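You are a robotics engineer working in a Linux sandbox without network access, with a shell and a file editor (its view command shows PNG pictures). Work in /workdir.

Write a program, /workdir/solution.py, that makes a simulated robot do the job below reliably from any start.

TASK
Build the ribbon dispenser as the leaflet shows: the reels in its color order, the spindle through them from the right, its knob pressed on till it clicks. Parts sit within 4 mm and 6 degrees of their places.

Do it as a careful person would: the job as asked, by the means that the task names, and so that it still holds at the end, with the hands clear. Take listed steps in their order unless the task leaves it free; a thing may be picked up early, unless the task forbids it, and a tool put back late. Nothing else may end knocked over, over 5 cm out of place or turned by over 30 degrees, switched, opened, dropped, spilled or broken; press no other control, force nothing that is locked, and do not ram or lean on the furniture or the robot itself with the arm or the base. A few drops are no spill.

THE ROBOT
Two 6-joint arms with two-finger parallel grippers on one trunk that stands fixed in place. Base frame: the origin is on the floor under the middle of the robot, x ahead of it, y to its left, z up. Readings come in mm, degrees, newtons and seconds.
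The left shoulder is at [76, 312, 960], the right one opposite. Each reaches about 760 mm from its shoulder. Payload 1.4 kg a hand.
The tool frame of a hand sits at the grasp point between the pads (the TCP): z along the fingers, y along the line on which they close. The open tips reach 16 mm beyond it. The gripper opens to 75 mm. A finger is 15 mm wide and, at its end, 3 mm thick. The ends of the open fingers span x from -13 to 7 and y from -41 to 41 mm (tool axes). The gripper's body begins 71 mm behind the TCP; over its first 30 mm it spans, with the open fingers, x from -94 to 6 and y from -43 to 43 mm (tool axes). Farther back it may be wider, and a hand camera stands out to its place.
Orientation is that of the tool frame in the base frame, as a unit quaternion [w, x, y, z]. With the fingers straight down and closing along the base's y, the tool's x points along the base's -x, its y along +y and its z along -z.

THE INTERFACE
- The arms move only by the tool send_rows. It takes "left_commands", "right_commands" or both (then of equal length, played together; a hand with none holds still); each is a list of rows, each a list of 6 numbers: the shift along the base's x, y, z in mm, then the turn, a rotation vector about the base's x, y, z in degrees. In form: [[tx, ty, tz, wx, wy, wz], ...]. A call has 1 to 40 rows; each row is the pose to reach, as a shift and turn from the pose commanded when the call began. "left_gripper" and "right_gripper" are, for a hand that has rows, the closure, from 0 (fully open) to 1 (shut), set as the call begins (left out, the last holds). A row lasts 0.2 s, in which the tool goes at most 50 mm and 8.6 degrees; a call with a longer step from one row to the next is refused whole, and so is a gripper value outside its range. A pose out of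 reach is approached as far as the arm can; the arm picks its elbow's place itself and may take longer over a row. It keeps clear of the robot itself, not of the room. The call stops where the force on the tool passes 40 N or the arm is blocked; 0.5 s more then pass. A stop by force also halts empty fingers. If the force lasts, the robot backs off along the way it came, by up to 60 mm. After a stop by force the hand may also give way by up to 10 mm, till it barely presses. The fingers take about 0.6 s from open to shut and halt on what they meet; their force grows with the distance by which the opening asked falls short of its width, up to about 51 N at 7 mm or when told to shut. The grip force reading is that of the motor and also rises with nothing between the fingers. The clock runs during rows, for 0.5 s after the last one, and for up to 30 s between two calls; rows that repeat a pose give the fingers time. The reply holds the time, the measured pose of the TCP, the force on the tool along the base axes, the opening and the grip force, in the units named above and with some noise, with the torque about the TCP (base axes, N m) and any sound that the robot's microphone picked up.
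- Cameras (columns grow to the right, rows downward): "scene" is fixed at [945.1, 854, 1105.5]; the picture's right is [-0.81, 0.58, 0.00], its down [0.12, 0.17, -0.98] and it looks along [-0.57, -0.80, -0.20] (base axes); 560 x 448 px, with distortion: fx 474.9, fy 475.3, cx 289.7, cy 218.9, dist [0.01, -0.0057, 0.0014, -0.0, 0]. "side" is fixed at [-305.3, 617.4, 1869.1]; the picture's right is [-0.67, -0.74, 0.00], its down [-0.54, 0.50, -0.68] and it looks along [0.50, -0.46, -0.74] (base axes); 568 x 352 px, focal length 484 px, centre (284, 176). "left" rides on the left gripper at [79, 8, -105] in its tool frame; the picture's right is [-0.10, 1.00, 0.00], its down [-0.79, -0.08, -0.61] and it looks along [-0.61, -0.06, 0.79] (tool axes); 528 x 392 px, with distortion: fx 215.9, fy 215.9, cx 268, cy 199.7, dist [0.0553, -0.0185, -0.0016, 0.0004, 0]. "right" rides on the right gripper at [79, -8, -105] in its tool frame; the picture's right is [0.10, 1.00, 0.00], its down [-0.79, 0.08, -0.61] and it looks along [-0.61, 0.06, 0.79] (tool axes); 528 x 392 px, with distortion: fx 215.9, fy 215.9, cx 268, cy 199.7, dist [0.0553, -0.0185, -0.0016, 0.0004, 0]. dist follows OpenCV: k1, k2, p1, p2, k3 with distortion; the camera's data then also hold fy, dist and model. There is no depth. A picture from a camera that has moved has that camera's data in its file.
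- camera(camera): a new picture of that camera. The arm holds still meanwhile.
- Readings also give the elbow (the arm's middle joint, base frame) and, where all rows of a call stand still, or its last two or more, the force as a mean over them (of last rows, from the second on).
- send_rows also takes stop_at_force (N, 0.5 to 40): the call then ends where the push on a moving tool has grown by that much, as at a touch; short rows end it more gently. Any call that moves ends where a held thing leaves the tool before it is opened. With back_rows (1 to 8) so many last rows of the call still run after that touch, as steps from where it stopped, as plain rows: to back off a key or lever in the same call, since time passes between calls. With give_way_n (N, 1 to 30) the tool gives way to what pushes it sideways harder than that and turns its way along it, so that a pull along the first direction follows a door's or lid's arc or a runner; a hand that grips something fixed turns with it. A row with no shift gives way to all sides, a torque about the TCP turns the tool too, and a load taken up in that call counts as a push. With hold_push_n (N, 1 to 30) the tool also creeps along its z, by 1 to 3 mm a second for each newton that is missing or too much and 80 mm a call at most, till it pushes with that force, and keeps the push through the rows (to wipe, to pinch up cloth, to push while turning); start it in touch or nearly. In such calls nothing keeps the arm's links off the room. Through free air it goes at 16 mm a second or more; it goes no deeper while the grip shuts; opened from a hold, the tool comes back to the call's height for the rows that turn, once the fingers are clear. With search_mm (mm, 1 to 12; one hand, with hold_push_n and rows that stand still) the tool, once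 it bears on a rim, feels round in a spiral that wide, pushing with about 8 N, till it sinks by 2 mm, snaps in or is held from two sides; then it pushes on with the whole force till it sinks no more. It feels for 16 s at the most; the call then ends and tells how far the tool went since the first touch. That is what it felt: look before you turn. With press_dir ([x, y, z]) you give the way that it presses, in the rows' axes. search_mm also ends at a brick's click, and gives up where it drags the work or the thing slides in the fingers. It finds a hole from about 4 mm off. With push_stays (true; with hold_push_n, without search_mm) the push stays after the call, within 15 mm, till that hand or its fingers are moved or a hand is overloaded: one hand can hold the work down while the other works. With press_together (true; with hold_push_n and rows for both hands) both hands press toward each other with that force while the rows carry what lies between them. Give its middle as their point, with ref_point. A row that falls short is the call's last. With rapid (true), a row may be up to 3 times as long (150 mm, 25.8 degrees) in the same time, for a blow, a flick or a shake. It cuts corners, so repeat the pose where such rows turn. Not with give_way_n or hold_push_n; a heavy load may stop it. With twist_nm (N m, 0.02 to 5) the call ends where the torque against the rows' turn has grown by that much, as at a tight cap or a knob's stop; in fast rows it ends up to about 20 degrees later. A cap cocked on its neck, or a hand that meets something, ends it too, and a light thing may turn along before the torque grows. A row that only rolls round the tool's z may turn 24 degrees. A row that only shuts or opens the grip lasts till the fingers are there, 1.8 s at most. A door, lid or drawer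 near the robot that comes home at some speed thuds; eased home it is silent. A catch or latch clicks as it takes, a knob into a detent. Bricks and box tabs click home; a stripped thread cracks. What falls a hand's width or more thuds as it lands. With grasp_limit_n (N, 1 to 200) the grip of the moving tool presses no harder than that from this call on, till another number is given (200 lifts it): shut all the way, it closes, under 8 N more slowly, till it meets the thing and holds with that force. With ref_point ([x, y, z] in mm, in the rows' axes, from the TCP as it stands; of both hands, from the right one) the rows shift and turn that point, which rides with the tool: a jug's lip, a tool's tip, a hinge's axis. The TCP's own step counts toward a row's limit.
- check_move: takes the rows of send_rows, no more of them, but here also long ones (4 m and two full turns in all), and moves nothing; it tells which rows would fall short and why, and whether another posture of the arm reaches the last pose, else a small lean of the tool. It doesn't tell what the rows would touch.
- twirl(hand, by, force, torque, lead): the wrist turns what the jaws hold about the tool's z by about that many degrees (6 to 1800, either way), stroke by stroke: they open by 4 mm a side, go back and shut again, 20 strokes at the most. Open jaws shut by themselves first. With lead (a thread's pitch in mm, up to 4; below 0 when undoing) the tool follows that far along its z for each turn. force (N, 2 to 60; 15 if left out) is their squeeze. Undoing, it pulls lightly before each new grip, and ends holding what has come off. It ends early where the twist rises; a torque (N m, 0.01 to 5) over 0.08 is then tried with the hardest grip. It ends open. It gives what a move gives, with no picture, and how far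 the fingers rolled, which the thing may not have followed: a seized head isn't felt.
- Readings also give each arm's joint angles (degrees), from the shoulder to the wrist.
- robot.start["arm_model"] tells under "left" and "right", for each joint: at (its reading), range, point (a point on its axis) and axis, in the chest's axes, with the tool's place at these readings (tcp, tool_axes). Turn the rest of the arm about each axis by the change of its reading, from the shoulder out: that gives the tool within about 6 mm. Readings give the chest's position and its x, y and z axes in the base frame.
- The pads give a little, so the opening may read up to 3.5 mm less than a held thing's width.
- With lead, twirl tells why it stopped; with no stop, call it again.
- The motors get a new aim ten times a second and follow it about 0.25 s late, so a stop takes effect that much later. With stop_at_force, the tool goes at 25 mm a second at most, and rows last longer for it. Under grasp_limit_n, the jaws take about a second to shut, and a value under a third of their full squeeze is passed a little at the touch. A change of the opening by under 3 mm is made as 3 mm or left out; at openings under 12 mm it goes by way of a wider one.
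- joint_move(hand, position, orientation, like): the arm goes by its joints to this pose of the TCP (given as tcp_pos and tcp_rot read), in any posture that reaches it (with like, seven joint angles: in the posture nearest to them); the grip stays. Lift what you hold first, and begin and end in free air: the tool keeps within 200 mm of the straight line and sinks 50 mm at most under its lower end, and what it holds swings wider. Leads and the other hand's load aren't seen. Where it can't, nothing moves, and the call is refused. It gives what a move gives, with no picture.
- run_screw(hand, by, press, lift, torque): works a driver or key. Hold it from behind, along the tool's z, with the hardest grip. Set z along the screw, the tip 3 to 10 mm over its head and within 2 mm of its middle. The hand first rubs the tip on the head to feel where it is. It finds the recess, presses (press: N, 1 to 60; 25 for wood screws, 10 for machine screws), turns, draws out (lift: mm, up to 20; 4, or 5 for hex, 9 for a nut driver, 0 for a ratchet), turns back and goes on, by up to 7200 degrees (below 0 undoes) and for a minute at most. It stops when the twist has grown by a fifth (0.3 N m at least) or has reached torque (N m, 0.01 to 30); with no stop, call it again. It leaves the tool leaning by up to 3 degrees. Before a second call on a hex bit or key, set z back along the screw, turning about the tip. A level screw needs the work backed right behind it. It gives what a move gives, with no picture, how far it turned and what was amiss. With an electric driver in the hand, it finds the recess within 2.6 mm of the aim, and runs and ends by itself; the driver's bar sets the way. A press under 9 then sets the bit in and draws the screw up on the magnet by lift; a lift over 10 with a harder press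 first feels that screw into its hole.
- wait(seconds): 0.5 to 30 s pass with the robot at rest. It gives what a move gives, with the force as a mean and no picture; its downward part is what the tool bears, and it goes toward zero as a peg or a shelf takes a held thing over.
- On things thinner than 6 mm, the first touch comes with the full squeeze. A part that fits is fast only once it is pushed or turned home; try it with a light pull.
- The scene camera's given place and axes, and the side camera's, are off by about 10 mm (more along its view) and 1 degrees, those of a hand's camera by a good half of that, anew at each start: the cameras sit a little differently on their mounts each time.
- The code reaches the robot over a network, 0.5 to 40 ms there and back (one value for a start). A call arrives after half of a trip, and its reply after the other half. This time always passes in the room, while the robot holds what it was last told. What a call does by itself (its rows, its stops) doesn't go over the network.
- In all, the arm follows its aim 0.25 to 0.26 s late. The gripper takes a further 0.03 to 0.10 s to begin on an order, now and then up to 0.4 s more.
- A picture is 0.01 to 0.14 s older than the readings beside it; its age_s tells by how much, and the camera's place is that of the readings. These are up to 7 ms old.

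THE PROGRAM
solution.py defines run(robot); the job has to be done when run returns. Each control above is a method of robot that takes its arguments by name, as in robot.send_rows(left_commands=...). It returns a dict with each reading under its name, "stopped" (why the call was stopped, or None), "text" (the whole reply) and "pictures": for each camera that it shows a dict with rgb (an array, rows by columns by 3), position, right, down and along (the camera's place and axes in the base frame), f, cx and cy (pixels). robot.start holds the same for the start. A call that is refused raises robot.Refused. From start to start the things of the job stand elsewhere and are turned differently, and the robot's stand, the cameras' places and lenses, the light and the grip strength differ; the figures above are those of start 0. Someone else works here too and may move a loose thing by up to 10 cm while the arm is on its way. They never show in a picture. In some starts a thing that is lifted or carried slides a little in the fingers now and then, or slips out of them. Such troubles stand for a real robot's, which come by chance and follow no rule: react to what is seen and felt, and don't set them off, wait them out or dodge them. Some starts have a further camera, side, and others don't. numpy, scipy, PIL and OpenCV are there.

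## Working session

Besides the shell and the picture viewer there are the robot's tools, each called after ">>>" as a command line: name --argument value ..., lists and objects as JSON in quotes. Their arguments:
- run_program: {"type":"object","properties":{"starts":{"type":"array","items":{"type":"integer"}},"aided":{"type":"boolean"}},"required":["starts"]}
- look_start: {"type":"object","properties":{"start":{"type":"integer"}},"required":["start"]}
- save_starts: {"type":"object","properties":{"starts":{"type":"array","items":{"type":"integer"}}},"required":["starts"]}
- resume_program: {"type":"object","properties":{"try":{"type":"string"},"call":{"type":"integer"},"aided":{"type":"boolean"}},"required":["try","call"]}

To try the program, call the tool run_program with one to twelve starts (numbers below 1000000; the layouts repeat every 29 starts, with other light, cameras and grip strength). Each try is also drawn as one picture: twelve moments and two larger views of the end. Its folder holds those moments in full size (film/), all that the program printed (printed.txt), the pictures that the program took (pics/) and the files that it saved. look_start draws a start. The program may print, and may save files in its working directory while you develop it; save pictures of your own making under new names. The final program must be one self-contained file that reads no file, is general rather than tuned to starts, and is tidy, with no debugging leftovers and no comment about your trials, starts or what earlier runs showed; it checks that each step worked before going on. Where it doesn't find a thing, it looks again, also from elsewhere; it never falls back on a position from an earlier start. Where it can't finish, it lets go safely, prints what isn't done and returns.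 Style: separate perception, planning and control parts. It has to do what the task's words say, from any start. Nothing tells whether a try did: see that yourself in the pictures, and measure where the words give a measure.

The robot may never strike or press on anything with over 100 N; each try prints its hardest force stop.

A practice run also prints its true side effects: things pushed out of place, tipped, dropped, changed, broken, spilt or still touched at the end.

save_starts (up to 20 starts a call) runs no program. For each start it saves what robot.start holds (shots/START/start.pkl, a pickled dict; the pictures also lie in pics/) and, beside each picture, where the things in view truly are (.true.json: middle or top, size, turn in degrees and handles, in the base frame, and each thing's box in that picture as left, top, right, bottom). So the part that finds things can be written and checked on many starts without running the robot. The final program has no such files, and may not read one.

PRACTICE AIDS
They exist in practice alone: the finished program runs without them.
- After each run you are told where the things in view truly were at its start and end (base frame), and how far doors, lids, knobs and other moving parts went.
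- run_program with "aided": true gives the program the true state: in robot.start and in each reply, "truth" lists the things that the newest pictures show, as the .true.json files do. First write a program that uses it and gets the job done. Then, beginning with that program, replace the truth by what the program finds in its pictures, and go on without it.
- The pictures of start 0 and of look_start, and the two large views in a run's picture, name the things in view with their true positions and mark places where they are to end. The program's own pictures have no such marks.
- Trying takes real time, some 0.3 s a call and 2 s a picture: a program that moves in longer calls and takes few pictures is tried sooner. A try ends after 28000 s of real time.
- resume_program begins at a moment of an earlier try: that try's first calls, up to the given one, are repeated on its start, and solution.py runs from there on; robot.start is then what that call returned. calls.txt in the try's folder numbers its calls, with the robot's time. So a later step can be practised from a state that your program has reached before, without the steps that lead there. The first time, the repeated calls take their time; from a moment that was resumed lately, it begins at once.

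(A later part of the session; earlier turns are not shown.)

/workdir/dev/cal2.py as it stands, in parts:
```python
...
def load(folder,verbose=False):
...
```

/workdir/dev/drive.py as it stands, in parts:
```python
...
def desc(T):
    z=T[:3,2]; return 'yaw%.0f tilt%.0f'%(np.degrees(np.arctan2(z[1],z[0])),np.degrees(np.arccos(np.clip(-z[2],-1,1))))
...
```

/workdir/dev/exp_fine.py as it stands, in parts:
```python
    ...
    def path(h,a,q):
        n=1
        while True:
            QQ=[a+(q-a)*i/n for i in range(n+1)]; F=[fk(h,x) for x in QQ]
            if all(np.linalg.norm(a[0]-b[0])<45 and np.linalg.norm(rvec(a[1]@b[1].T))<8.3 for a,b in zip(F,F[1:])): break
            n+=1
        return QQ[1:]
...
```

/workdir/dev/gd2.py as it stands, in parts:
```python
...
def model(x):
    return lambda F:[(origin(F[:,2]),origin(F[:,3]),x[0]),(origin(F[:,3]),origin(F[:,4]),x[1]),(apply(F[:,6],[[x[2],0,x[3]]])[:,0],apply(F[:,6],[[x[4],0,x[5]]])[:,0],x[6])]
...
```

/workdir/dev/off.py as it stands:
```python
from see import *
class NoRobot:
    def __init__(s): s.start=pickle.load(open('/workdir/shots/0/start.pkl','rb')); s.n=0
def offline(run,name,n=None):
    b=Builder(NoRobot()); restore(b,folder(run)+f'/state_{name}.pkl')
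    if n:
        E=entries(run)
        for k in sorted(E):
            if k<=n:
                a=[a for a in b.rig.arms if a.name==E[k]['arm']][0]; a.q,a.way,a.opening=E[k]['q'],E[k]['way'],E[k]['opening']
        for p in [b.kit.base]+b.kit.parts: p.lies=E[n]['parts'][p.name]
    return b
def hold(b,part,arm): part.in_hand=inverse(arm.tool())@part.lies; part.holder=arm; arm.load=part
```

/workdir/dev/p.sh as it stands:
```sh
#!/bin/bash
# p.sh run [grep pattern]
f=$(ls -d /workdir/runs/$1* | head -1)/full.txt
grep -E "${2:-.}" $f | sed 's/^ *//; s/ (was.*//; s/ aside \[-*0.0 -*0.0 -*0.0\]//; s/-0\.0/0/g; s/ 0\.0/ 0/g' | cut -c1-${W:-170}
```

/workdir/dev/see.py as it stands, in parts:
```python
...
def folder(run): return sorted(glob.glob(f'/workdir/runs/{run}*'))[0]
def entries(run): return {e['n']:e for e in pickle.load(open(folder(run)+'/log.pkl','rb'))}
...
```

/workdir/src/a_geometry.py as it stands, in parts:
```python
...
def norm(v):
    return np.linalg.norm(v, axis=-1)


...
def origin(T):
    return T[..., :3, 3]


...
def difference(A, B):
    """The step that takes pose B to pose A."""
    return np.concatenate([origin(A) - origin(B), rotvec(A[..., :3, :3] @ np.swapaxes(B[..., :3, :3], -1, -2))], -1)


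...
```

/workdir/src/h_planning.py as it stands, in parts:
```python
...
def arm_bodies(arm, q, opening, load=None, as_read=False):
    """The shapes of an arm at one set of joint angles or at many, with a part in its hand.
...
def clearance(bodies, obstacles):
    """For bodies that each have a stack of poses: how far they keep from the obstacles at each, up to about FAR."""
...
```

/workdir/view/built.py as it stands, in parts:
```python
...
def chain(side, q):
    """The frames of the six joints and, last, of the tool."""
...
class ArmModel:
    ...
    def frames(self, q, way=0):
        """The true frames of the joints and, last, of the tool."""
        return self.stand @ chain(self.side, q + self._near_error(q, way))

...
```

```bash
cd /workdir && cat > dev/blk.py <<'E'
from off import *
R=[]
for d in sorted(sum([glob.glob(f'/workdir/runs/{r}_*') for r in sys.argv[1:]],[])):
    out=[]
    for m in pickle.load(open(d+'/moves.pkl','rb')):
        s=SIDES[m['name']]; e=difference(chain(s,m['end'])[6],chain(s,m['path'][-1])[6]); j=m['end']-m['path'][-1]
        if m['free'] and m['n']>40: R.append([norm(e[:3]),norm(e[3:]),*abs(j)])
        if m['n']>40 and (norm(e[:3])>(9 if m['free'] else 13) or norm(e[3:])>3): out.append('%d%s%s%s %.0fmm %.0f°'%(m['n'],m['name'][0],'' if m['free'] else '*','L'*m['load'],norm(e[:3]),norm(e[3:])))
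    if out: print(d.split('/')[-1],' | '.join(out[:9]))
print(np.percentile(R,[50,90,99,99.7],axis=0))
E
python3 dev/blk.py 035 036 037
```

```text
036_start10 123rL 13mm 6°
036_start16 52lL 16mm 4° | 57lL 18mm 4° | 58lL 16mm 5° | 59lL 16mm 5°
036_start8 607r 13mm 2°
037_start19 142l*L 18mm 1°
037_start20 92lL 27mm 6° | 98lL 21mm 5° | 99lL 21mm 5° | 100lL 20mm 5° | 101lL 17mm 4° | 102lL 14mm 3° | 103lL 13mm 3° | 104lL 12mm 2° | 105lL 11mm 3°
037_start24 135l*L 17mm 1°
[[ 1.35  0.27  0.04  0.08  0.06  0.13  0.07  0.08]
 [ 3.22  0.6   0.13  0.31  0.41  0.49  0.28  0.26]
 [ 6.1   1.05  0.25  0.6   0.84  0.97  0.56  0.49]
 [10.65  2.56  0.37  0.84  1.04  1.26  1.11  0.71]]
```

```bash
cd /workdir && W=150 dev/p.sh 036_start10 "." | awk '/^\[(10[0-9]|1[1-4][0-9])\]/' | cut -c1-140; dev/p.sh 036_start8 "." | awk '/^\[(59[0-9]|60[0-9]|61[0-9])\]/' | cut -c1-140; python3 - <<'E'
import sys; sys.path.insert(0,'dev')
from off import *
E=entries('036_start10'); print([(n,E[n]['arm'][0]) for n in sorted(E) if 100<n<145])
b=offline('036_start10','1')
for m in pickle.load(open(folder('036_start10')+'/moves.pkl','rb')):
    a=b.rig.arms[m['name']=='right']
    if 108<m['n']<143: print(m['n'],m['name'],m['load'],len(m['path']),f1(origin(a.model.frames(m['start'])[6])),f1(origin(a.model.frames(m['path'][-1])[6])),f1(origin(a.model.frames(m['end'])[6])),desc(a.model.frames(m['end'])[6]))
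E
```

```text
[101] aimed in 3, J2, hover 4.1 tips [-0.3 -0.2 16.0 -0.3 0 16.0] turn [-0.5 0 0.4]
[102] line -> tips [-0.2 0.5 5.3 -0.2 0.6 5.2] turn [0.2 0.3 0.2] F [1.1 -0.8 -0.7]
[103] line -> tips [0.7 0.5 -0.1 0.7 0.5 -0.1] turn [0.1 0 0.1] F [-1.6 0.3 0]
[108] SEATED left post tips [0.2 0.3 0.1 0.2 0.2 0] turn [0.1 0.1 -0.1] base [-0.1 -0.1 0]
[108] PLAN red reel: right w56 yaw3 tilt0 air to left w22 at [-100.0 78.8 114.0] cost 0.7  1.0s
[116] grasped, opening 54.5
[123] the right forearm leant on something, up to 10 N
[125] the right forearm leant on something, up to 7 N
[127] the right forearm leant on something, up to 6 N
[129] the right forearm leant on something, up to 6 N
[131] the right forearm leant on something, up to 6 N
[132] the right forearm leant on something, up to 6 N
[134] the right forearm leant on something, up to 6 N
[134] grasped, opening 21.5
[135] PLAN red reel: left w22 yaw-42 tilt21 direct cost 0  0.1s
[137] the right forearm leant on something, up to 5 N
[143] base NOT SURE
[604] top rail moved [1.1 2.6 0 0 0 -166.0]
[604] PLAN top rail: right w30 yaw68 tilt30 air to left w12 at [-100.0 208.1 114.9] cost 4.8  0.8s
[614] grasped, opening 29.2
[(107, 'l'), (108, 'r'), (112, 'r'), (114, 'r'), (118, 'r'), (124, 'r'), (128, 'l'), (130, 'l'), (135, 'l'), (142, 'l'), (143, 'r')]
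111 right False 26 [83.0 -17.6 282.5] [30.9 -184.9 65.0] [31.1 -183.0 65.2] yaw23 tilt0
113 right False 8 [31.1 -183.0 65.2] [30.5 -184.7 20.1] [32.1 -184.1 19.9] yaw8 tilt0
115 right False 1 [32.1 -184.1 19.9] [30.8 -185.3 20.1] [30.5 -184.7 20.3] yaw-112 tilt0
117 right True 6 [30.6 -184.9 20.4] [30.6 -184.9 50.4] [31.1 -184.5 49.5] yaw-89 tilt0
120 left False 34 [6.1 83.7 101.5] [-160.4 513.5 269.8] [-161.8 513.7 271.9] yaw4 tilt15
123 right True 49 [32.0 -184.6 49.8] [-98.0 70.9 117.0] [-91.6 78.9 124.6] yaw112 tilt71
127 left False 25 [-161.7 513.8 272.2] [-115.4 106.3 193.0] [-114.3 105.2 195.5] yaw-42 tilt21
129 left False 8 [-114.3 105.2 195.5] [-104.6 96.0 150.8] [-104.3 95.7 151.3] yaw-43 tilt21
134 right False 8 [-91.7 79.8 125.0] [-76.3 40.7 139.4] [-76.0 47.4 143.5] yaw112 tilt71
137 right False 26 [-76.0 47.4 143.5] [-157.8 -244.8 268.7] [-156.5 -244.9 268.6] yaw5 tilt15
139 left True 18 [-104.5 96.3 151.3] [12.4 56.3 132.9] [13.1 55.4 136.6] yaw-0 tilt60
141 right False 21 [-156.6 -244.8 268.6] [106.8 -35.5 155.8] [108.6 -35.5 154.8] yaw84 tilt55
```

```bash
cd /workdir && cat runs/03[3-7]_*/full.txt | grep -E "^ +\[[0-9]+\] [a-z]" | grep -vE "moved|measured|aimed|line ->|grasped| at \[|hidden|NOT|heard: snap$" | sed -E 's/^ +\[[0-9]+\] //; s/[0-9.]+/#/g' | cut -c1-90 | sort | uniq -c | sort -rn | head -20; grep -l leant runs/*/full.txt; sed -n '/^FINGERS\|^PALM\|^CAMERA_HOUSING\|^WRIST_LINK\|^FOREARM_LINK/,+2p' src/c_shapes.py | head -24; sed -n 1,50p src/b_kinematics.py; python3 - <<'E'
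import sys; sys.path.insert(0,'dev')
from off import *
b=offline('036_start10','1'); a=b.rig.arms[1]
for m in pickle.load(open(folder('036_start10')+'/moves.pkl','rb')):
    if m['n'] in(123,134):
        for q in (m['path'][-1],m['end']):
            F=a.model.frames(q); print(f1(q),[f1(origin(f)) for f in F[1:]])
            for p in [b.kit.base]+b.kit.posts: print('  ',p.name,[round(float(clearance([body._replace(margin=0)],[Obstacle(p.shape,p.lies,0)])[0]),1) for body in arm_bodies(a,q[None],22)])
E
```

```text
    102 stops so far: #
     87 right hand would fall short: row #, #, #, #, #, # (row #: joint # at its end (# is at the 
     85 right hand would fall short: row #, #, #, # (row #: joint # at its end (# is at the should
     50 right hand would fall short: row #, #, #, #, #, #, #, #, #, # (row #: joint # at its end (
     46 right hand would fall short: row #, #, #, #, # (row #: joint # at its end (# is at the sho
     44 left hand would fall short: row # (row #: joint # at its end (# is at the shoulder); short
     40 right hand would fall short: row #, #, #, #, #, #, #, #, # (row #: joint # at its end (# i
     37 right hand would fall short: row #, #, #, #, #, #, #, # (row #: joint # at its end (# is a
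     31 right hand would fall short: row #, #, # (row #: joint # at its end (# is at the shoulder)
     27 right hand would fall short: row # (row #: joint # at its end (# is at the shoulder); shor
     23 right hand would fall short: row #, #, #, #, #, #, # (row #: joint # at its end (# is at t
     18 left hand would fall short: row # (row #: the arm can't take that pose from this posture; 
     14 left hand would fall short: row #, #, #, #, #, #, #, # (row #: joint # at its end (# is at
     13 right hand would fall short: row #, #, #, #, #, #, # (row #: the arm is stretched; short b
     12 left hand would fall short: row #, # (row #: the arm would meet the other arm; short by # 
     11 right hand would fall short: row #, #, #, #, #, #, #, #, #, #, # (row #: joint # at its en
     11 left hand out of reach, approached as far as the arm can: row # (row #: the arm would meet
      9 the right forearm leant on something, up to # N
      9 left hand would fall short: row # (row #: the arm would meet the other arm; short by # mm 
      6 left hand would fall short: row #, #, #, #, #, # (row #: joint # at its end (# is at the s
runs/036_start10/full.txt
runs/037_start19/full.txt
FINGERS = {1: Shape([(piece, "grey") for piece in FINGER_PIECES], skin_step=8),
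           -1: Shape([(mirrored(piece), "grey") for piece in FINGER_PIECES], skin_step=8)}
PALM = Shape([(box([-94, 8], [-45, 45], [-92, -62]), "grey"), (lathe((36, -92), (36, -150), count=12) - 44 * EX, "grey")], skin_step=16)
CAMERA_HOUSING = Shape([(box([-10, 70], [-14, 14], [-125, -95]), "grey"), (box([62, 104], [-28, 28], [-135, -90]), "grey")], skin_step=14)
WRIST_LINK = Shape([(apply(turn(EX, 90), lathe((32, -36), (32, 36), count=8)), "grey"),
                    (box([-36, 36], [-32, 32], [-104, -30]), "grey")], skin_step=24)
FOREARM_LINK = Shape([(np.vstack([box([0], [-35, 35], [-30, 85]), box([245], [-30, 30], [32, 88])]), "grey")], skin_step=30)


# ======================================================================================
# The arms' nominal kinematics, in the robot's base frame. side is 1 for left, -1 for right.
# ======================================================================================

SIDES = {"left": 1, "right": -1}
JOINT_RANGE = np.array([[-148, -88, 2, -88, 2, -118], [173, 118, 175, 88, 178, 118]], float)
UPPER_ARM, FOREARM, WRIST = 264.0, np.array([245.0, 0, 60]), 74.0
WRIST_TO_TOOL = pose([-44, 0, -166.3], np.diag([-1.0, 1, -1]))
LINK_MASSES = ((1.4, (0, 0, 132)), (1.0, (122, 0, 50)), (0.45, (0, 0, -55)), (0.4, (0, 0, -10)), (0.7, (-5, 0, -70)))


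def joint_axes(side):
    return np.array([-side * EZ, EY, EY, EY, side * EX, side * EZ])


def chain(side, q):
    """The frames of the six joints and, last, of the tool."""
    offsets = ((60, 300 * side, 960), (20, 0, 0), (0, 0, UPPER_ARM), FOREARM, (0, 0, -WRIST), (0, 0, 0))
    angles = np.asarray(q, float) - [0, 0, 90, 90, 90, 0]
    frames = [np.eye(4)]
    for k, axis in enumerate(joint_axes(side)):
        frames.append(frames[-1] @ shifted(turn(axis, angles[..., k]), offsets[k]))
    return np.stack(frames[1:] + [frames[-1] @ WRIST_TO_TOOL], -3)


def joint_lines(side, frames):
    """A point on each joint's axis, and its direction."""
    return origin(frames[..., :6, :, :]), (frames[..., :6, :3, :3] @ joint_axes(side)[:, :, None])[..., 0]


def joints_for(side, tool):
    """The joint angles for tool poses, and by how many degrees they stay within the arm's range and reach."""
    wrist = tool @ inverse(WRIST_TO_TOOL)
    place = origin(wrist) - [60, 300 * side, 960]
    swing = np.degrees(np.arctan2(place[..., 1], place[..., 0]))
    R = turn(EZ, -swing) @ wrist
    pitch = np.arctan2(R[..., 0, 2], R[..., 2, 2])
    lean = -np.degrees(np.arcsin(np.clip(R[..., 1, 2], -1, 1)))
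    R = turn(EX, -lean) @ turn(EY, -np.degrees(pitch)) @ R
    roll = np.degrees(np.arctan2(R[..., 1, 0], R[..., 0, 0]))
    out, up = norm(place[..., :2]) - 20 + WRIST * np.sin(pitch), place[..., 2] + WRIST * np.cos(pitch)
    forearm = norm(FOREARM)
    cosine = (out ** 2 + up ** 2 - UPPER_ARM ** 2 - forearm ** 2) / (2 * UPPER_ARM * forearm)
    bend = np.arccos(np.clip(cosine, -1, 1))
    shoulder = np.degrees(np.arctan2(out, up) - np.arctan2(forearm * np.sin(bend), UPPER_ARM + forearm * np.cos(bend)))
    elbow = np.degrees(bend + np.arctan2(FOREARM[2], FOREARM[0]))
    q = np.stack([-side * swing, shoulder, elbow, np.degrees(pitch) + 180 - shoulder - elbow, 90 + side * lean, side * roll], -1)
    return q, joint_room(q) - 100 * np.maximum(abs(cosine) - 1, 0)


[12.8 51.1 100.4 56.8 20.1 70.2] ['[-371.5 -164.6 208.8]', '[-172.4 -120.1 376.3]', '[-6.2 -83.4 190.1]', '[-41.2 -91.2 125.3]', '[-41.2 -91.2 125.3]', '[-98.0 70.9 117.0]']
   base [30.0, 30.0, 30.0, 30.0, 30.0, 30.0]
   right post [30.0, 30.0, 30.0, 30.0, 30.0, 30.0]
   left post [30.0, 30.0, 30.0, 30.0, 30.0, 30.0]
[13.8 49.4 99.3 53.6 20.4 70.3] ['[-371.6 -164.3 208.8]', '[-178.1 -117.1 382.1]', '[-4.3 -75.3 204.2]', '[-32.4 -82.2 136.1]', '[-32.4 -82.2 136.1]', '[-91.6 78.9 124.6]']
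   base [30.0, 30.0, 30.0, 30.0, 30.0, 30.0]
   right post [30.0, 30.0, 30.0, 30.0, 27.1, 30.0]
   left post [30.0, 30.0, 30.0, 30.0, 30.0, 30.0]
[7.6 52.3 91.3 72.2 23.7 55.3] ['[-371.2 -166.4 208.8]', '[-165.2 -139.5 371.7]', '[27.0 -114.5 210.3]', '[-16.7 -120.2 150.8]', '[-16.7 -120.2 150.8]', '[-76.3 40.7 139.4]']
   base [30.0, 30.0, 30.0, 30.0, 30.0, 30.0]
   right post [30.0, 30.0, 24.9, 30.0, 30.0, 30.0]
   left post [30.0, 30.0, 30.0, 30.0, 30.0, 30.0]
[8.7 51.6 90.6 71.4 23.7 55.5] ['[-371.3 -166.0 208.8]', '[-168.0 -135.4 374.4]', '[27.6 -106.2 217.7]', '[-13.7 -112.5 156.6]', '[-13.7 -112.5 156.6]', '[-76.0 47.4 143.5]']
   base [30.0, 30.0, 30.0, 30.0, 30.0, 30.0]
   right post [30.0, 30.0, 30.0, 30.0, 30.0, 30.0]
   left post [30.0, 30.0, 30.0, 30.0, 30.0, 30.0]
```

```bash
cd /workdir; wc -l src/*.py; ls dev; ls runs | tail -30
```

```text
   111 src/a_geometry.py
    76 src/b_kinematics.py
   139 src/c_shapes.py
   186 src/c_tkit.py
   236 src/d_picture.py
    86 src/e_fitting.py
   121 src/f_calibration.py
   254 src/g_search.py
    66 src/g_watch.py
   166 src/h_planning.py
   332 src/i_transfer.py
   226 src/m_control.py
    52 src/n_moving.py
    89 src/o_scouting.py
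    92 src/p_handling.py
   163 src/q_seating.py
   101 src/r_building.py
  2496 total
__pycache__
b1.py
b2.py
b3.py
blk.py
build.py
c1.py
c2.py
c3.py
c4.py
cal.pkl
cal2.py
cam.py
col.py
crop.py
dbg.py
dims.py
drive.py
e1.py
e2.py
e3.py
e4.py
e5.py
ed.py
ent.py
exp_fine.py
f1.py
f2.py
f3.py
f4.py
f5.py
fails.py
film.py
full.py
g1.py
g2.py
gd.py
gd2.py
gd3.py
grid.py
h1.py
k0.py
k1.py
k2.py
k3.py
k4.py
k5.py
kin.py
leaf.py
lib.py
m1.py
m2.py
m3.py
mont.py
off.py
p.sh
plan.py
plot.py
probe.py
probe2.py
probes.pkl
res.py
rig0.py
rk.py
s1.py
see.py
srch.py
st.sh
sv.py
t.py
t1.py
t2.py
tab.py
tab2.py
tries.py
tru.py
v1.py
views.pkl
why.py
034_start8
034_start9
035_start1
035_start13
035_start2
035_start23
035_start24
035_start3
035_start4
035_start8
036_start10
036_start11
036_start12
036_start14
036_start16
036_start24
036_start26
036_start5
036_start7
036_start8
037_start10
037_start14
037_start19
037_start20
037_start21
037_start22
037_start24
037_start25
037_start27
037_start28
```

```bash
cd /workdir; cat src/c_shapes.py src/m_control.py
```

```text
# ======================================================================================
# Shapes: things are unions of convex pieces. They serve for seeing and for keeping clear.
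# ======================================================================================

COLOURS = ("mat", "grey", "dull", "wood", "brown", "red", "yellow", "blue", "pink", "green")


def box(x, y, z):
    return np.array([(a, b, c) for a in x for b in y for c in z], float)


def circle(radius, z, count=32):
    a = np.arange(count) * 2 * np.pi / count
    return np.c_[radius * np.cos(a), radius * np.sin(a), np.full(count, float(z))]


def lathe(*rings, count=32):
    """The corners of a piece that is round about z, from pairs of radius and z."""
    return np.vstack([circle(radius, z, count) for radius, z in rings])


def rectangle(x, y, z):
    return box(x, y, [z])[[0, 1, 3, 2]]


def along(start, end, step):
    count = max(1, int(round(norm(end - start) / step)))
    return start + np.outer((np.arange(count) + 0.5) / count, end - start)


class Shape:
    """pieces: (corners, colour) of convex solids. marks: (closed line, outward normal) of holes and rings on their faces.

    paint gives the colours of points of the skin where a piece has more than one.
    """

    EDGE_STEP = 2.5

    def __init__(self, pieces, marks=(), skin_step=6.0, paint=None):
        self.planes, self.bounds, lines, skin = [], [], [], []
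        for corners, colour in pieces:
            hull = ConvexHull(corners)
            self.planes.append(np.unique(np.round(hull.equations, 4), axis=0))
            self.bounds.append(np.array([corners.min(0), corners.max(0)]))
            lines += [line + (-1 if paint else COLOURS.index(colour),) for line in self._edges(hull)]
            skin += [(point, normal, colour) for point, normal in self._skin(hull, skin_step)]
        for line, normal in marks:
            lines += [(a, b, normal, normal, False, -1) for a, b in zip(line, np.roll(line, -1, 0))]
        self.pieces, self.marks, self.skin_step = [corners for corners, _ in pieces], marks, skin_step
        self.corners = np.vstack(self.pieces)
        self.low, self.high = self.corners.min(0), self.corners.max(0)
        self.middle = (self.low + self.high) / 2
        self.radius = norm(self.corners - self.middle).max()
        samples = [(p, unit(b - a), min(norm(b - a), self.EDGE_STEP), *rest) for a, b, *rest in lines for p in along(a, b, self.EDGE_STEP)]
        self.edge, self.tangent, self.length, self.left, self.right, self.smooth, self.edge_colour = map(np.array, zip(*samples))
        points, normals, colours = map(np.array, zip(*skin))
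        outer = self.distance(points + 0.3 * normals) > 0
        self.skin, self.normal, self.colour = points[outer], normals[outer], colours[outer]
        self.colour = np.array([COLOURS.index(colour) for colour in (paint(self.skin) if paint else self.colour)])
        self.sketch = self.skin[::1 + len(self.skin) // 20]
        cloud = np.vstack([self.corners, self.edge[~self.smooth], self.skin])
        self.cloud = cloud[np.unique(np.round(cloud / skin_step), axis=0, return_index=True)[1]]

    @staticmethod
    def _edges(hull):
        normals = hull.equations[:, :3]
        for face, neighbours in enumerate(hull.neighbors):
            for k, other in enumerate(neighbours):
                bend = angle_between(normals[face], normals[other])
                if other > face and bend > 0.5:
                    yield *hull.points[np.delete(hull.simplices[face], k)], normals[face], normals[other], bend < 31

    @staticmethod
    def _skin(hull, step):
        random = np.random.default_rng(0)
        a, b, c = np.moveaxis(hull.points[hull.simplices], 1, 0)
        area = np.cumsum(norm(np.cross(b - a, c - a))) / 2
        faces = np.searchsorted(area, np.arange(0, area[-1], step ** 2))
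        share = random.dirichlet([1, 1, 1], len(faces))
        return zip(np.einsum("nk,nkd->nd", share, hull.points[hull.simplices[faces]]), hull.equations[faces, :3])

    def distance(self, points, far=40.0):
        """A lower bound of each point's distance from the shape, up to far; below zero inside it."""
        flat = points.reshape(-1, 3)
        result = np.full(len(flat), far)
        near = np.flatnonzero(np.maximum(self.low - flat, flat - self.high).max(1) < far)
        for planes, (low, high) in zip(self.planes, self.bounds):
            outside = np.maximum(low - flat[near], flat[near] - high)
            gap = np.where(outside.max(1) > 0, norm(np.maximum(outside, 0)), -far)
            closer = gap < result[near]
            rows = near[closer]
            gap = np.maximum(gap[closer], (flat[rows] @ planes[:, :3].T + planes[:, 3]).max(1))
            result[rows] = np.minimum(result[rows], gap)
        return result.reshape(points.shape[:-1])

    def hides(self, eye, points, margin):
        """Which points lie in or behind the shape, grown by a margin, as seen from the eye."""
        hidden = np.zeros(len(points), bool)
        sight = points - eye
        middle = self.middle - eye
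        nearest = np.clip(sight @ middle / (sight ** 2).sum(1), 0, 1)
        rows = np.flatnonzero(norm(sight * nearest[:, None] - middle) < self.radius + 2 * abs(margin))
        for planes in self.planes if len(rows) else ():
            rate = sight[rows] @ planes[:, :3].T
            cut = (margin - planes[:, :3] @ eye - planes[:, 3]) / np.where(abs(rate) < 1e-9, 1e-9, rate)
            enter, leave = np.where(rate < -1e-9, cut, 0).max(1), np.where(rate < -1e-9, 1, cut).min(1)
            hidden[rows] |= np.maximum(enter, 0) < np.minimum(leave, 1)
        return hidden

    def outline(self, eye):
        """Which of the edge points show as lines from the eye."""
        sight = unit(eye - self.edge)
        left, right = (sight * self.left).sum(1), (sight * self.right).sum(1)
        shown = np.flatnonzero(np.where(self.smooth, left * right < 0, np.maximum(left, right) > 0.03))
        return shown[~self.hides(eye, self.edge[shown], -0.25)]


def mirrored(corners):
    return corners * [1, -1, 1]


def finger_section(z, back, front, thickness):
    return box([back, front], [0, thickness], [z])


FINGER_SECTIONS = [finger_section(*s) for s in ((16, -4, 6, 3), (-10, -28, 6.5, 7), (-38, -54, 7, 18), (-55, -90, 7.5, 25), (-68, -90, 7.5, 25))]
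FINGER_PIECES = [np.vstack(FINGER_SECTIONS[k:k + 2]) for k in range(4)]
FINGERS = {1: Shape([(piece, "grey") for piece in FINGER_PIECES], skin_step=8),
           -1: Shape([(mirrored(piece), "grey") for piece in FINGER_PIECES], skin_step=8)}
PALM = Shape([(box([-94, 8], [-45, 45], [-92, -62]), "grey"), (lathe((36, -92), (36, -150), count=12) - 44 * EX, "grey")], skin_step=16)
CAMERA_HOUSING = Shape([(box([-10, 70], [-14, 14], [-125, -95]), "grey"), (box([62, 104], [-28, 28], [-135, -90]), "grey")], skin_step=14)
WRIST_LINK = Shape([(apply(turn(EX, 90), lathe((32, -36), (32, 36), count=8)), "grey"),
                    (box([-36, 36], [-32, 32], [-104, -30]), "grey")], skin_step=24)
FOREARM_LINK = Shape([(np.vstack([box([0], [-35, 35], [-30, 85]), box([245], [-30, 30], [32, 88])]), "grey")], skin_step=30)


def hand_shapes(tool, opening, camera=True):
    fingers = [(FINGERS[s], tool @ pose(np.multiply.outer(opening, s * EY / 2))) for s in (1, -1)]
    return fingers + [(PALM, tool)] + [(CAMERA_HOUSING, tool)] * camera
# ======================================================================================
# Control: the joints are soft and stick, so commands lead them and readings close the loop.
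# ======================================================================================


class Setback(Exception):
    """A step did not go as meant; looking again and planning anew may mend it."""


class OutOfReach(Setback):
    """No grasp reaches a part where it lies."""


class GiveUp(Exception):
    """The job can't be finished."""


def eased(start, end, count):
    share = (1 - np.cos(np.arange(1, count + 1) / count * np.pi)) / 2
    return start + np.outer(share, end - start)


class Arm:
    """One arm: its readings, where it truly is, and the commands that take it along a path of joint angles."""

    STIFFNESS = np.array([1.4, 1.4, 1.4, 0.17, 0.17, 0.17])
    FRICTION = np.array([0.48, 0.5, 1.0, 1.42, 1.08, 0.9])
    FRICTION_UNDER_LOAD = np.array([0, 0.135, 0.03, 0, 0, 0])
    SAG = np.array([0, -0.15, -0.15, 0, 0, 0])
    SCATTER = np.array([0.15, 0.15, 0.25, 0.22, 0.18, 0.18])

    def __init__(self, rig, name, reply):
        self.rig, self.name, self.side = rig, name, SIDES[name]
        self.model = ArmModel(self.side)
        self.q, self.way = read_joints(name, reply), np.zeros(6)
        self.command = self.q
        self.lag = np.zeros((2, 6))
        self.load = None
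        self.read(reply)

    def read(self, reply):
        q = read_joints(self.name, reply)
        self.way = np.clip(self.way + (q - self.q) / 0.17, -1, 1)
        self.q, self.opening = q, reply[self.name + "_opening"]

    def tool(self):
        return self.model.frames(self.q, self.way)[6]

    def jacobian(self, point):
        """How a point of the board frame that rides with the tool shifts and turns for a degree of each joint."""
        return twist(*joint_lines(self.side, self.model.frames(self.q, self.way)), point).T

    def bend(self, force, point):
        """By how much the command must lead the joints for the tool to push with this force at this point."""
        return np.degrees(self.jacobian(point)[:3].T @ force) / 1000 / self.STIFFNESS

    def resting(self, q):
        """The command under which joints at q feel no pull either way."""
        return q + self.SAG + self.lag.mean(0)

    def leading(self, q, way):
        """The command under which joints that move this way come to q."""
        band = self.FRICTION + self.FRICTION_UNDER_LOAD * abs(weight_torques(self.side, q))
        return self.resting(q) + way * (band + (self.lag[1] - self.lag[0]) / 2)

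    def _ways(self, path):
        steps = np.diff(np.vstack([self.q, path]), axis=0)
        return np.sign(steps) * np.clip(abs(steps) / 0.02, 0, 1)

    def follow(self, path, free=True):
        """Goes along joint angles, one a row. In free air it learns from how far the joints end off."""
        path, start, way = np.array(path), self.q, self._ways(path)
        commands = list(self.leading(path, way))
        self.rig.send({self: commands + 2 * commands[-1:] + [self.resting(path[-1])]})
        if free:
            short = np.clip(path[-1] - self.q, -0.6, 0.6)
            stuck = abs(self.q - start) < 0.04
            short = np.where(stuck, way[-1] * 0.4, short)
            self.lag += 0.3 * short * [way[-1] <= -1, way[-1] >= 1]
            self.lag = np.clip(self.lag, -1, 1)

    def _through(self, corners):
        """Joint angles along straight lines in joint space from corner to corner."""
        path = []
        for start, end in zip([self.q] + corners[:-1], corners):
            tools = chain(self.side, np.linspace(start, end, 5))[:, 6]
            length = norm(np.diff(origin(tools), axis=0)).sum()
            path += list(eased(start, end, int(max(length / 20, abs(end - start).max() / 4)) + 3))

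    def swing(self, corners):
        self.follow(self._through(corners))

    def may_swing(self, corners, later=()):
        """Whether the robot's guard lets the arm go this way past its other arm, and then lets that go to later joint angles."""
        path, other = self._through(corners), self.rig.other(self)
        path = list(self.leading(path, self._ways(path))[::-1][::len(path) // (40 - len(later)) + 1][::-1])
        rows = {self.name: self.rows(np.array(path + path[-1:] * len(later)))}
        if len(later):
            rows[other.name] = other.rows(np.array([other.command] * len(path) + list(later)))
        for before, row in zip(rows[self.name], rows[self.name][1:]):
            row[3:] = min(row[3:], row[3:] - 360 * unit(row[3:]), key=lambda turned: norm(turned - before[3:]))
        try:
            return "other arm" not in self.rig.robot.check_move(**{name + "_commands": own.tolist() for name, own in rows.items()})["text"]
        except self.rig.robot.Refused:
            return True

    def straight(self, start, target, step):
        """Joint angles along a straight line of the tool."""
        way = difference(target, start)
        tools = nudged(start, eased(0 * way, way, int(max(norm(way[:3]) / step, norm(way[3:]) * 2.5 / step)) + 2))
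        if self.model.room(tools).min() < min(0.5, self.model.room(start) - 0.3):
            raise Setback(f"the {self.name} arm can't follow a line")
        return self.model.joints_for(tools, self.way)

    def line(self, target, step=7.0, free=True):
        self.follow(self.straight(self.tool(), target, step), free)

    def _misses(self, target, points, metric):
        """The scaled misses of points that ride with the tool, and how each joint changes them."""
        tool = self.tool()
        here = apply(tool, points)
        miss = np.c_[apply(target, points) - here, np.tile(difference(target, tool)[3:], (len(here), 1))]
        scale = metric / np.sqrt(len(here))
        return (miss @ scale.T).ravel(), np.vstack([scale @ self.jacobian(point) for point in here])

    def miss(self, target, points, metric):
        return norm(self._misses(target, points, metric)[0])

    def inch(self, target, points, metric, free=True):
        """One small step toward a pose, by those few joints whose scatter is worth their help.

        points ride with the tool, and metric scales their misses and the turn so that 1 is good enough.
        Gives False, and stays, where the tool is there.
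        """
        miss, J = self._misses(target, points, metric)
        if norm(miss) < 1:
            return False
        best = (np.inf, None)
        for chosen in np.array(list(itertools.product((0, 1), repeat=6)))[1:]:
            step = np.linalg.solve((J * chosen).T @ (J * chosen) + 0.02 * np.eye(6), (J * chosen).T @ miss)
            left = norm(miss - J @ step) ** 2 + 0.5 * ((J * chosen * self.SCATTER) ** 2).sum()
            best = min(best, (left, step), key=lambda option: option[0])
        self.follow([self.q + best[1]], free)
        return True

    def settle(self, target, points, metric, tries=6):
        """Inches till the tool is at the pose; tells whether it got there. If not, it may be touching, and has learnt nothing."""
        lag = self.lag.copy()
        if all(self.inch(target, points, metric) for _ in range(tries)):
            self.lag = lag
            return False
        return True

    def stroke_for(self, point, direction):
        """The one joint that takes a point most nearly this way: its degrees for each mm gained, and the point's shift for that."""
        J = self.jacobian(point)
        gain = direction @ J[:3]
        k = np.argmax(abs(gain) / norm(J[:3].T) - 0.3 / np.maximum(abs(gain), 1e-3))
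        return np.eye(6)[k] / gain[k], J[:3, k] / gain[k]

    def relax(self):
        self.rig.send({self: [self.resting(self.q)] * 2})

    def grip(self, opening, force=200):
        self.rig.send({self: [self.command] * 3}, **{self.name + "_gripper": 1 - min(opening, 75) / 75, "grasp_limit_n": force})

    def jump(self, q):
        """A move by the robot's own joint planner, after which the command is known whatever it was."""
        tool = chain(self.side, q)[6]
        reply = self.rig.robot.joint_move(hand=self.name, position=origin(tool).tolist(), like=np.insert(q, 2, 0).tolist(),
                                          orientation=np.roll(Rotation.from_matrix(tool[:3, :3]).as_quat(), 1).tolist())
        self.command = q
        self.rig.read(reply)

    def rows(self, commands):
        return difference(chain(self.side, commands)[:, 6], chain(self.side, self.command)[6])


def tolerances(axes, shifts, turns):
    """A metric for Arm.inch: the misses that are good enough along and about these axes."""
    return np.kron(np.eye(2), axes[:3, :3].T) / np.r_[shifts, turns][:, None]


class Rig:
    """The robot's two arms and its calls."""

    def __init__(self, robot):
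        self.robot = robot
        self.arms = [Arm(self, name, robot.start) for name in SIDES]
        self.clicked = False

    def other(self, arm):
        return self.arms[arm is self.arms[0]]

    def read(self, reply):
        for arm in self.arms:
            arm.read(reply)
        self.clicked |= any("heard" in line and ("snap" in line or "click" in line) for line in reply["text"].splitlines())

    def send(self, commands, **options):
        """Plays joint commands, equally many for each arm named, in rows short enough to be taken."""
        paths = {arm: np.vstack([arm.command, path]) for arm, path in commands.items()}
        steps = [difference(tools[1:], tools[:-1]) for tools in (chain(arm.side, path)[:, 6] for arm, path in paths.items())]
        counts = np.max([np.maximum(norm(step[:, :3]) / 44, norm(step[:, 3:]) / 7.6) for step in steps], 0).astype(int) + 1
        paths = {arm: np.vstack([np.linspace(a, b, count + 1)[1:] for a, b, count in zip(path, path[1:], counts)])
                 for arm, path in paths.items()}
        for first in range(0, counts.sum(), 40):
            rows = {arm.name + "_commands": arm.rows(path[first:first + 40]).tolist() for arm, path in paths.items()}
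            reply = self.robot.send_rows(**rows, **options)
            self.read(reply)
            for arm, path in paths.items():
                arm.command = path[first:first + 40][-1]
            if reply["stopped"] or "out of reach" in reply["text"]:
                self._regain(paths)
                raise Setback(f"a move ended early ({reply['stopped'] or 'out of reach'})")

    def _regain(self, arms):
        for arm in arms:
            try:
                arm.jump(arm.q)
            except self.robot.Refused:
                arm.command = arm.q

    def sight(self, arm):
        return Sight(arm.q, arm.way, Picture(self.robot.camera(camera=arm.name)["pictures"][arm.name]))
```

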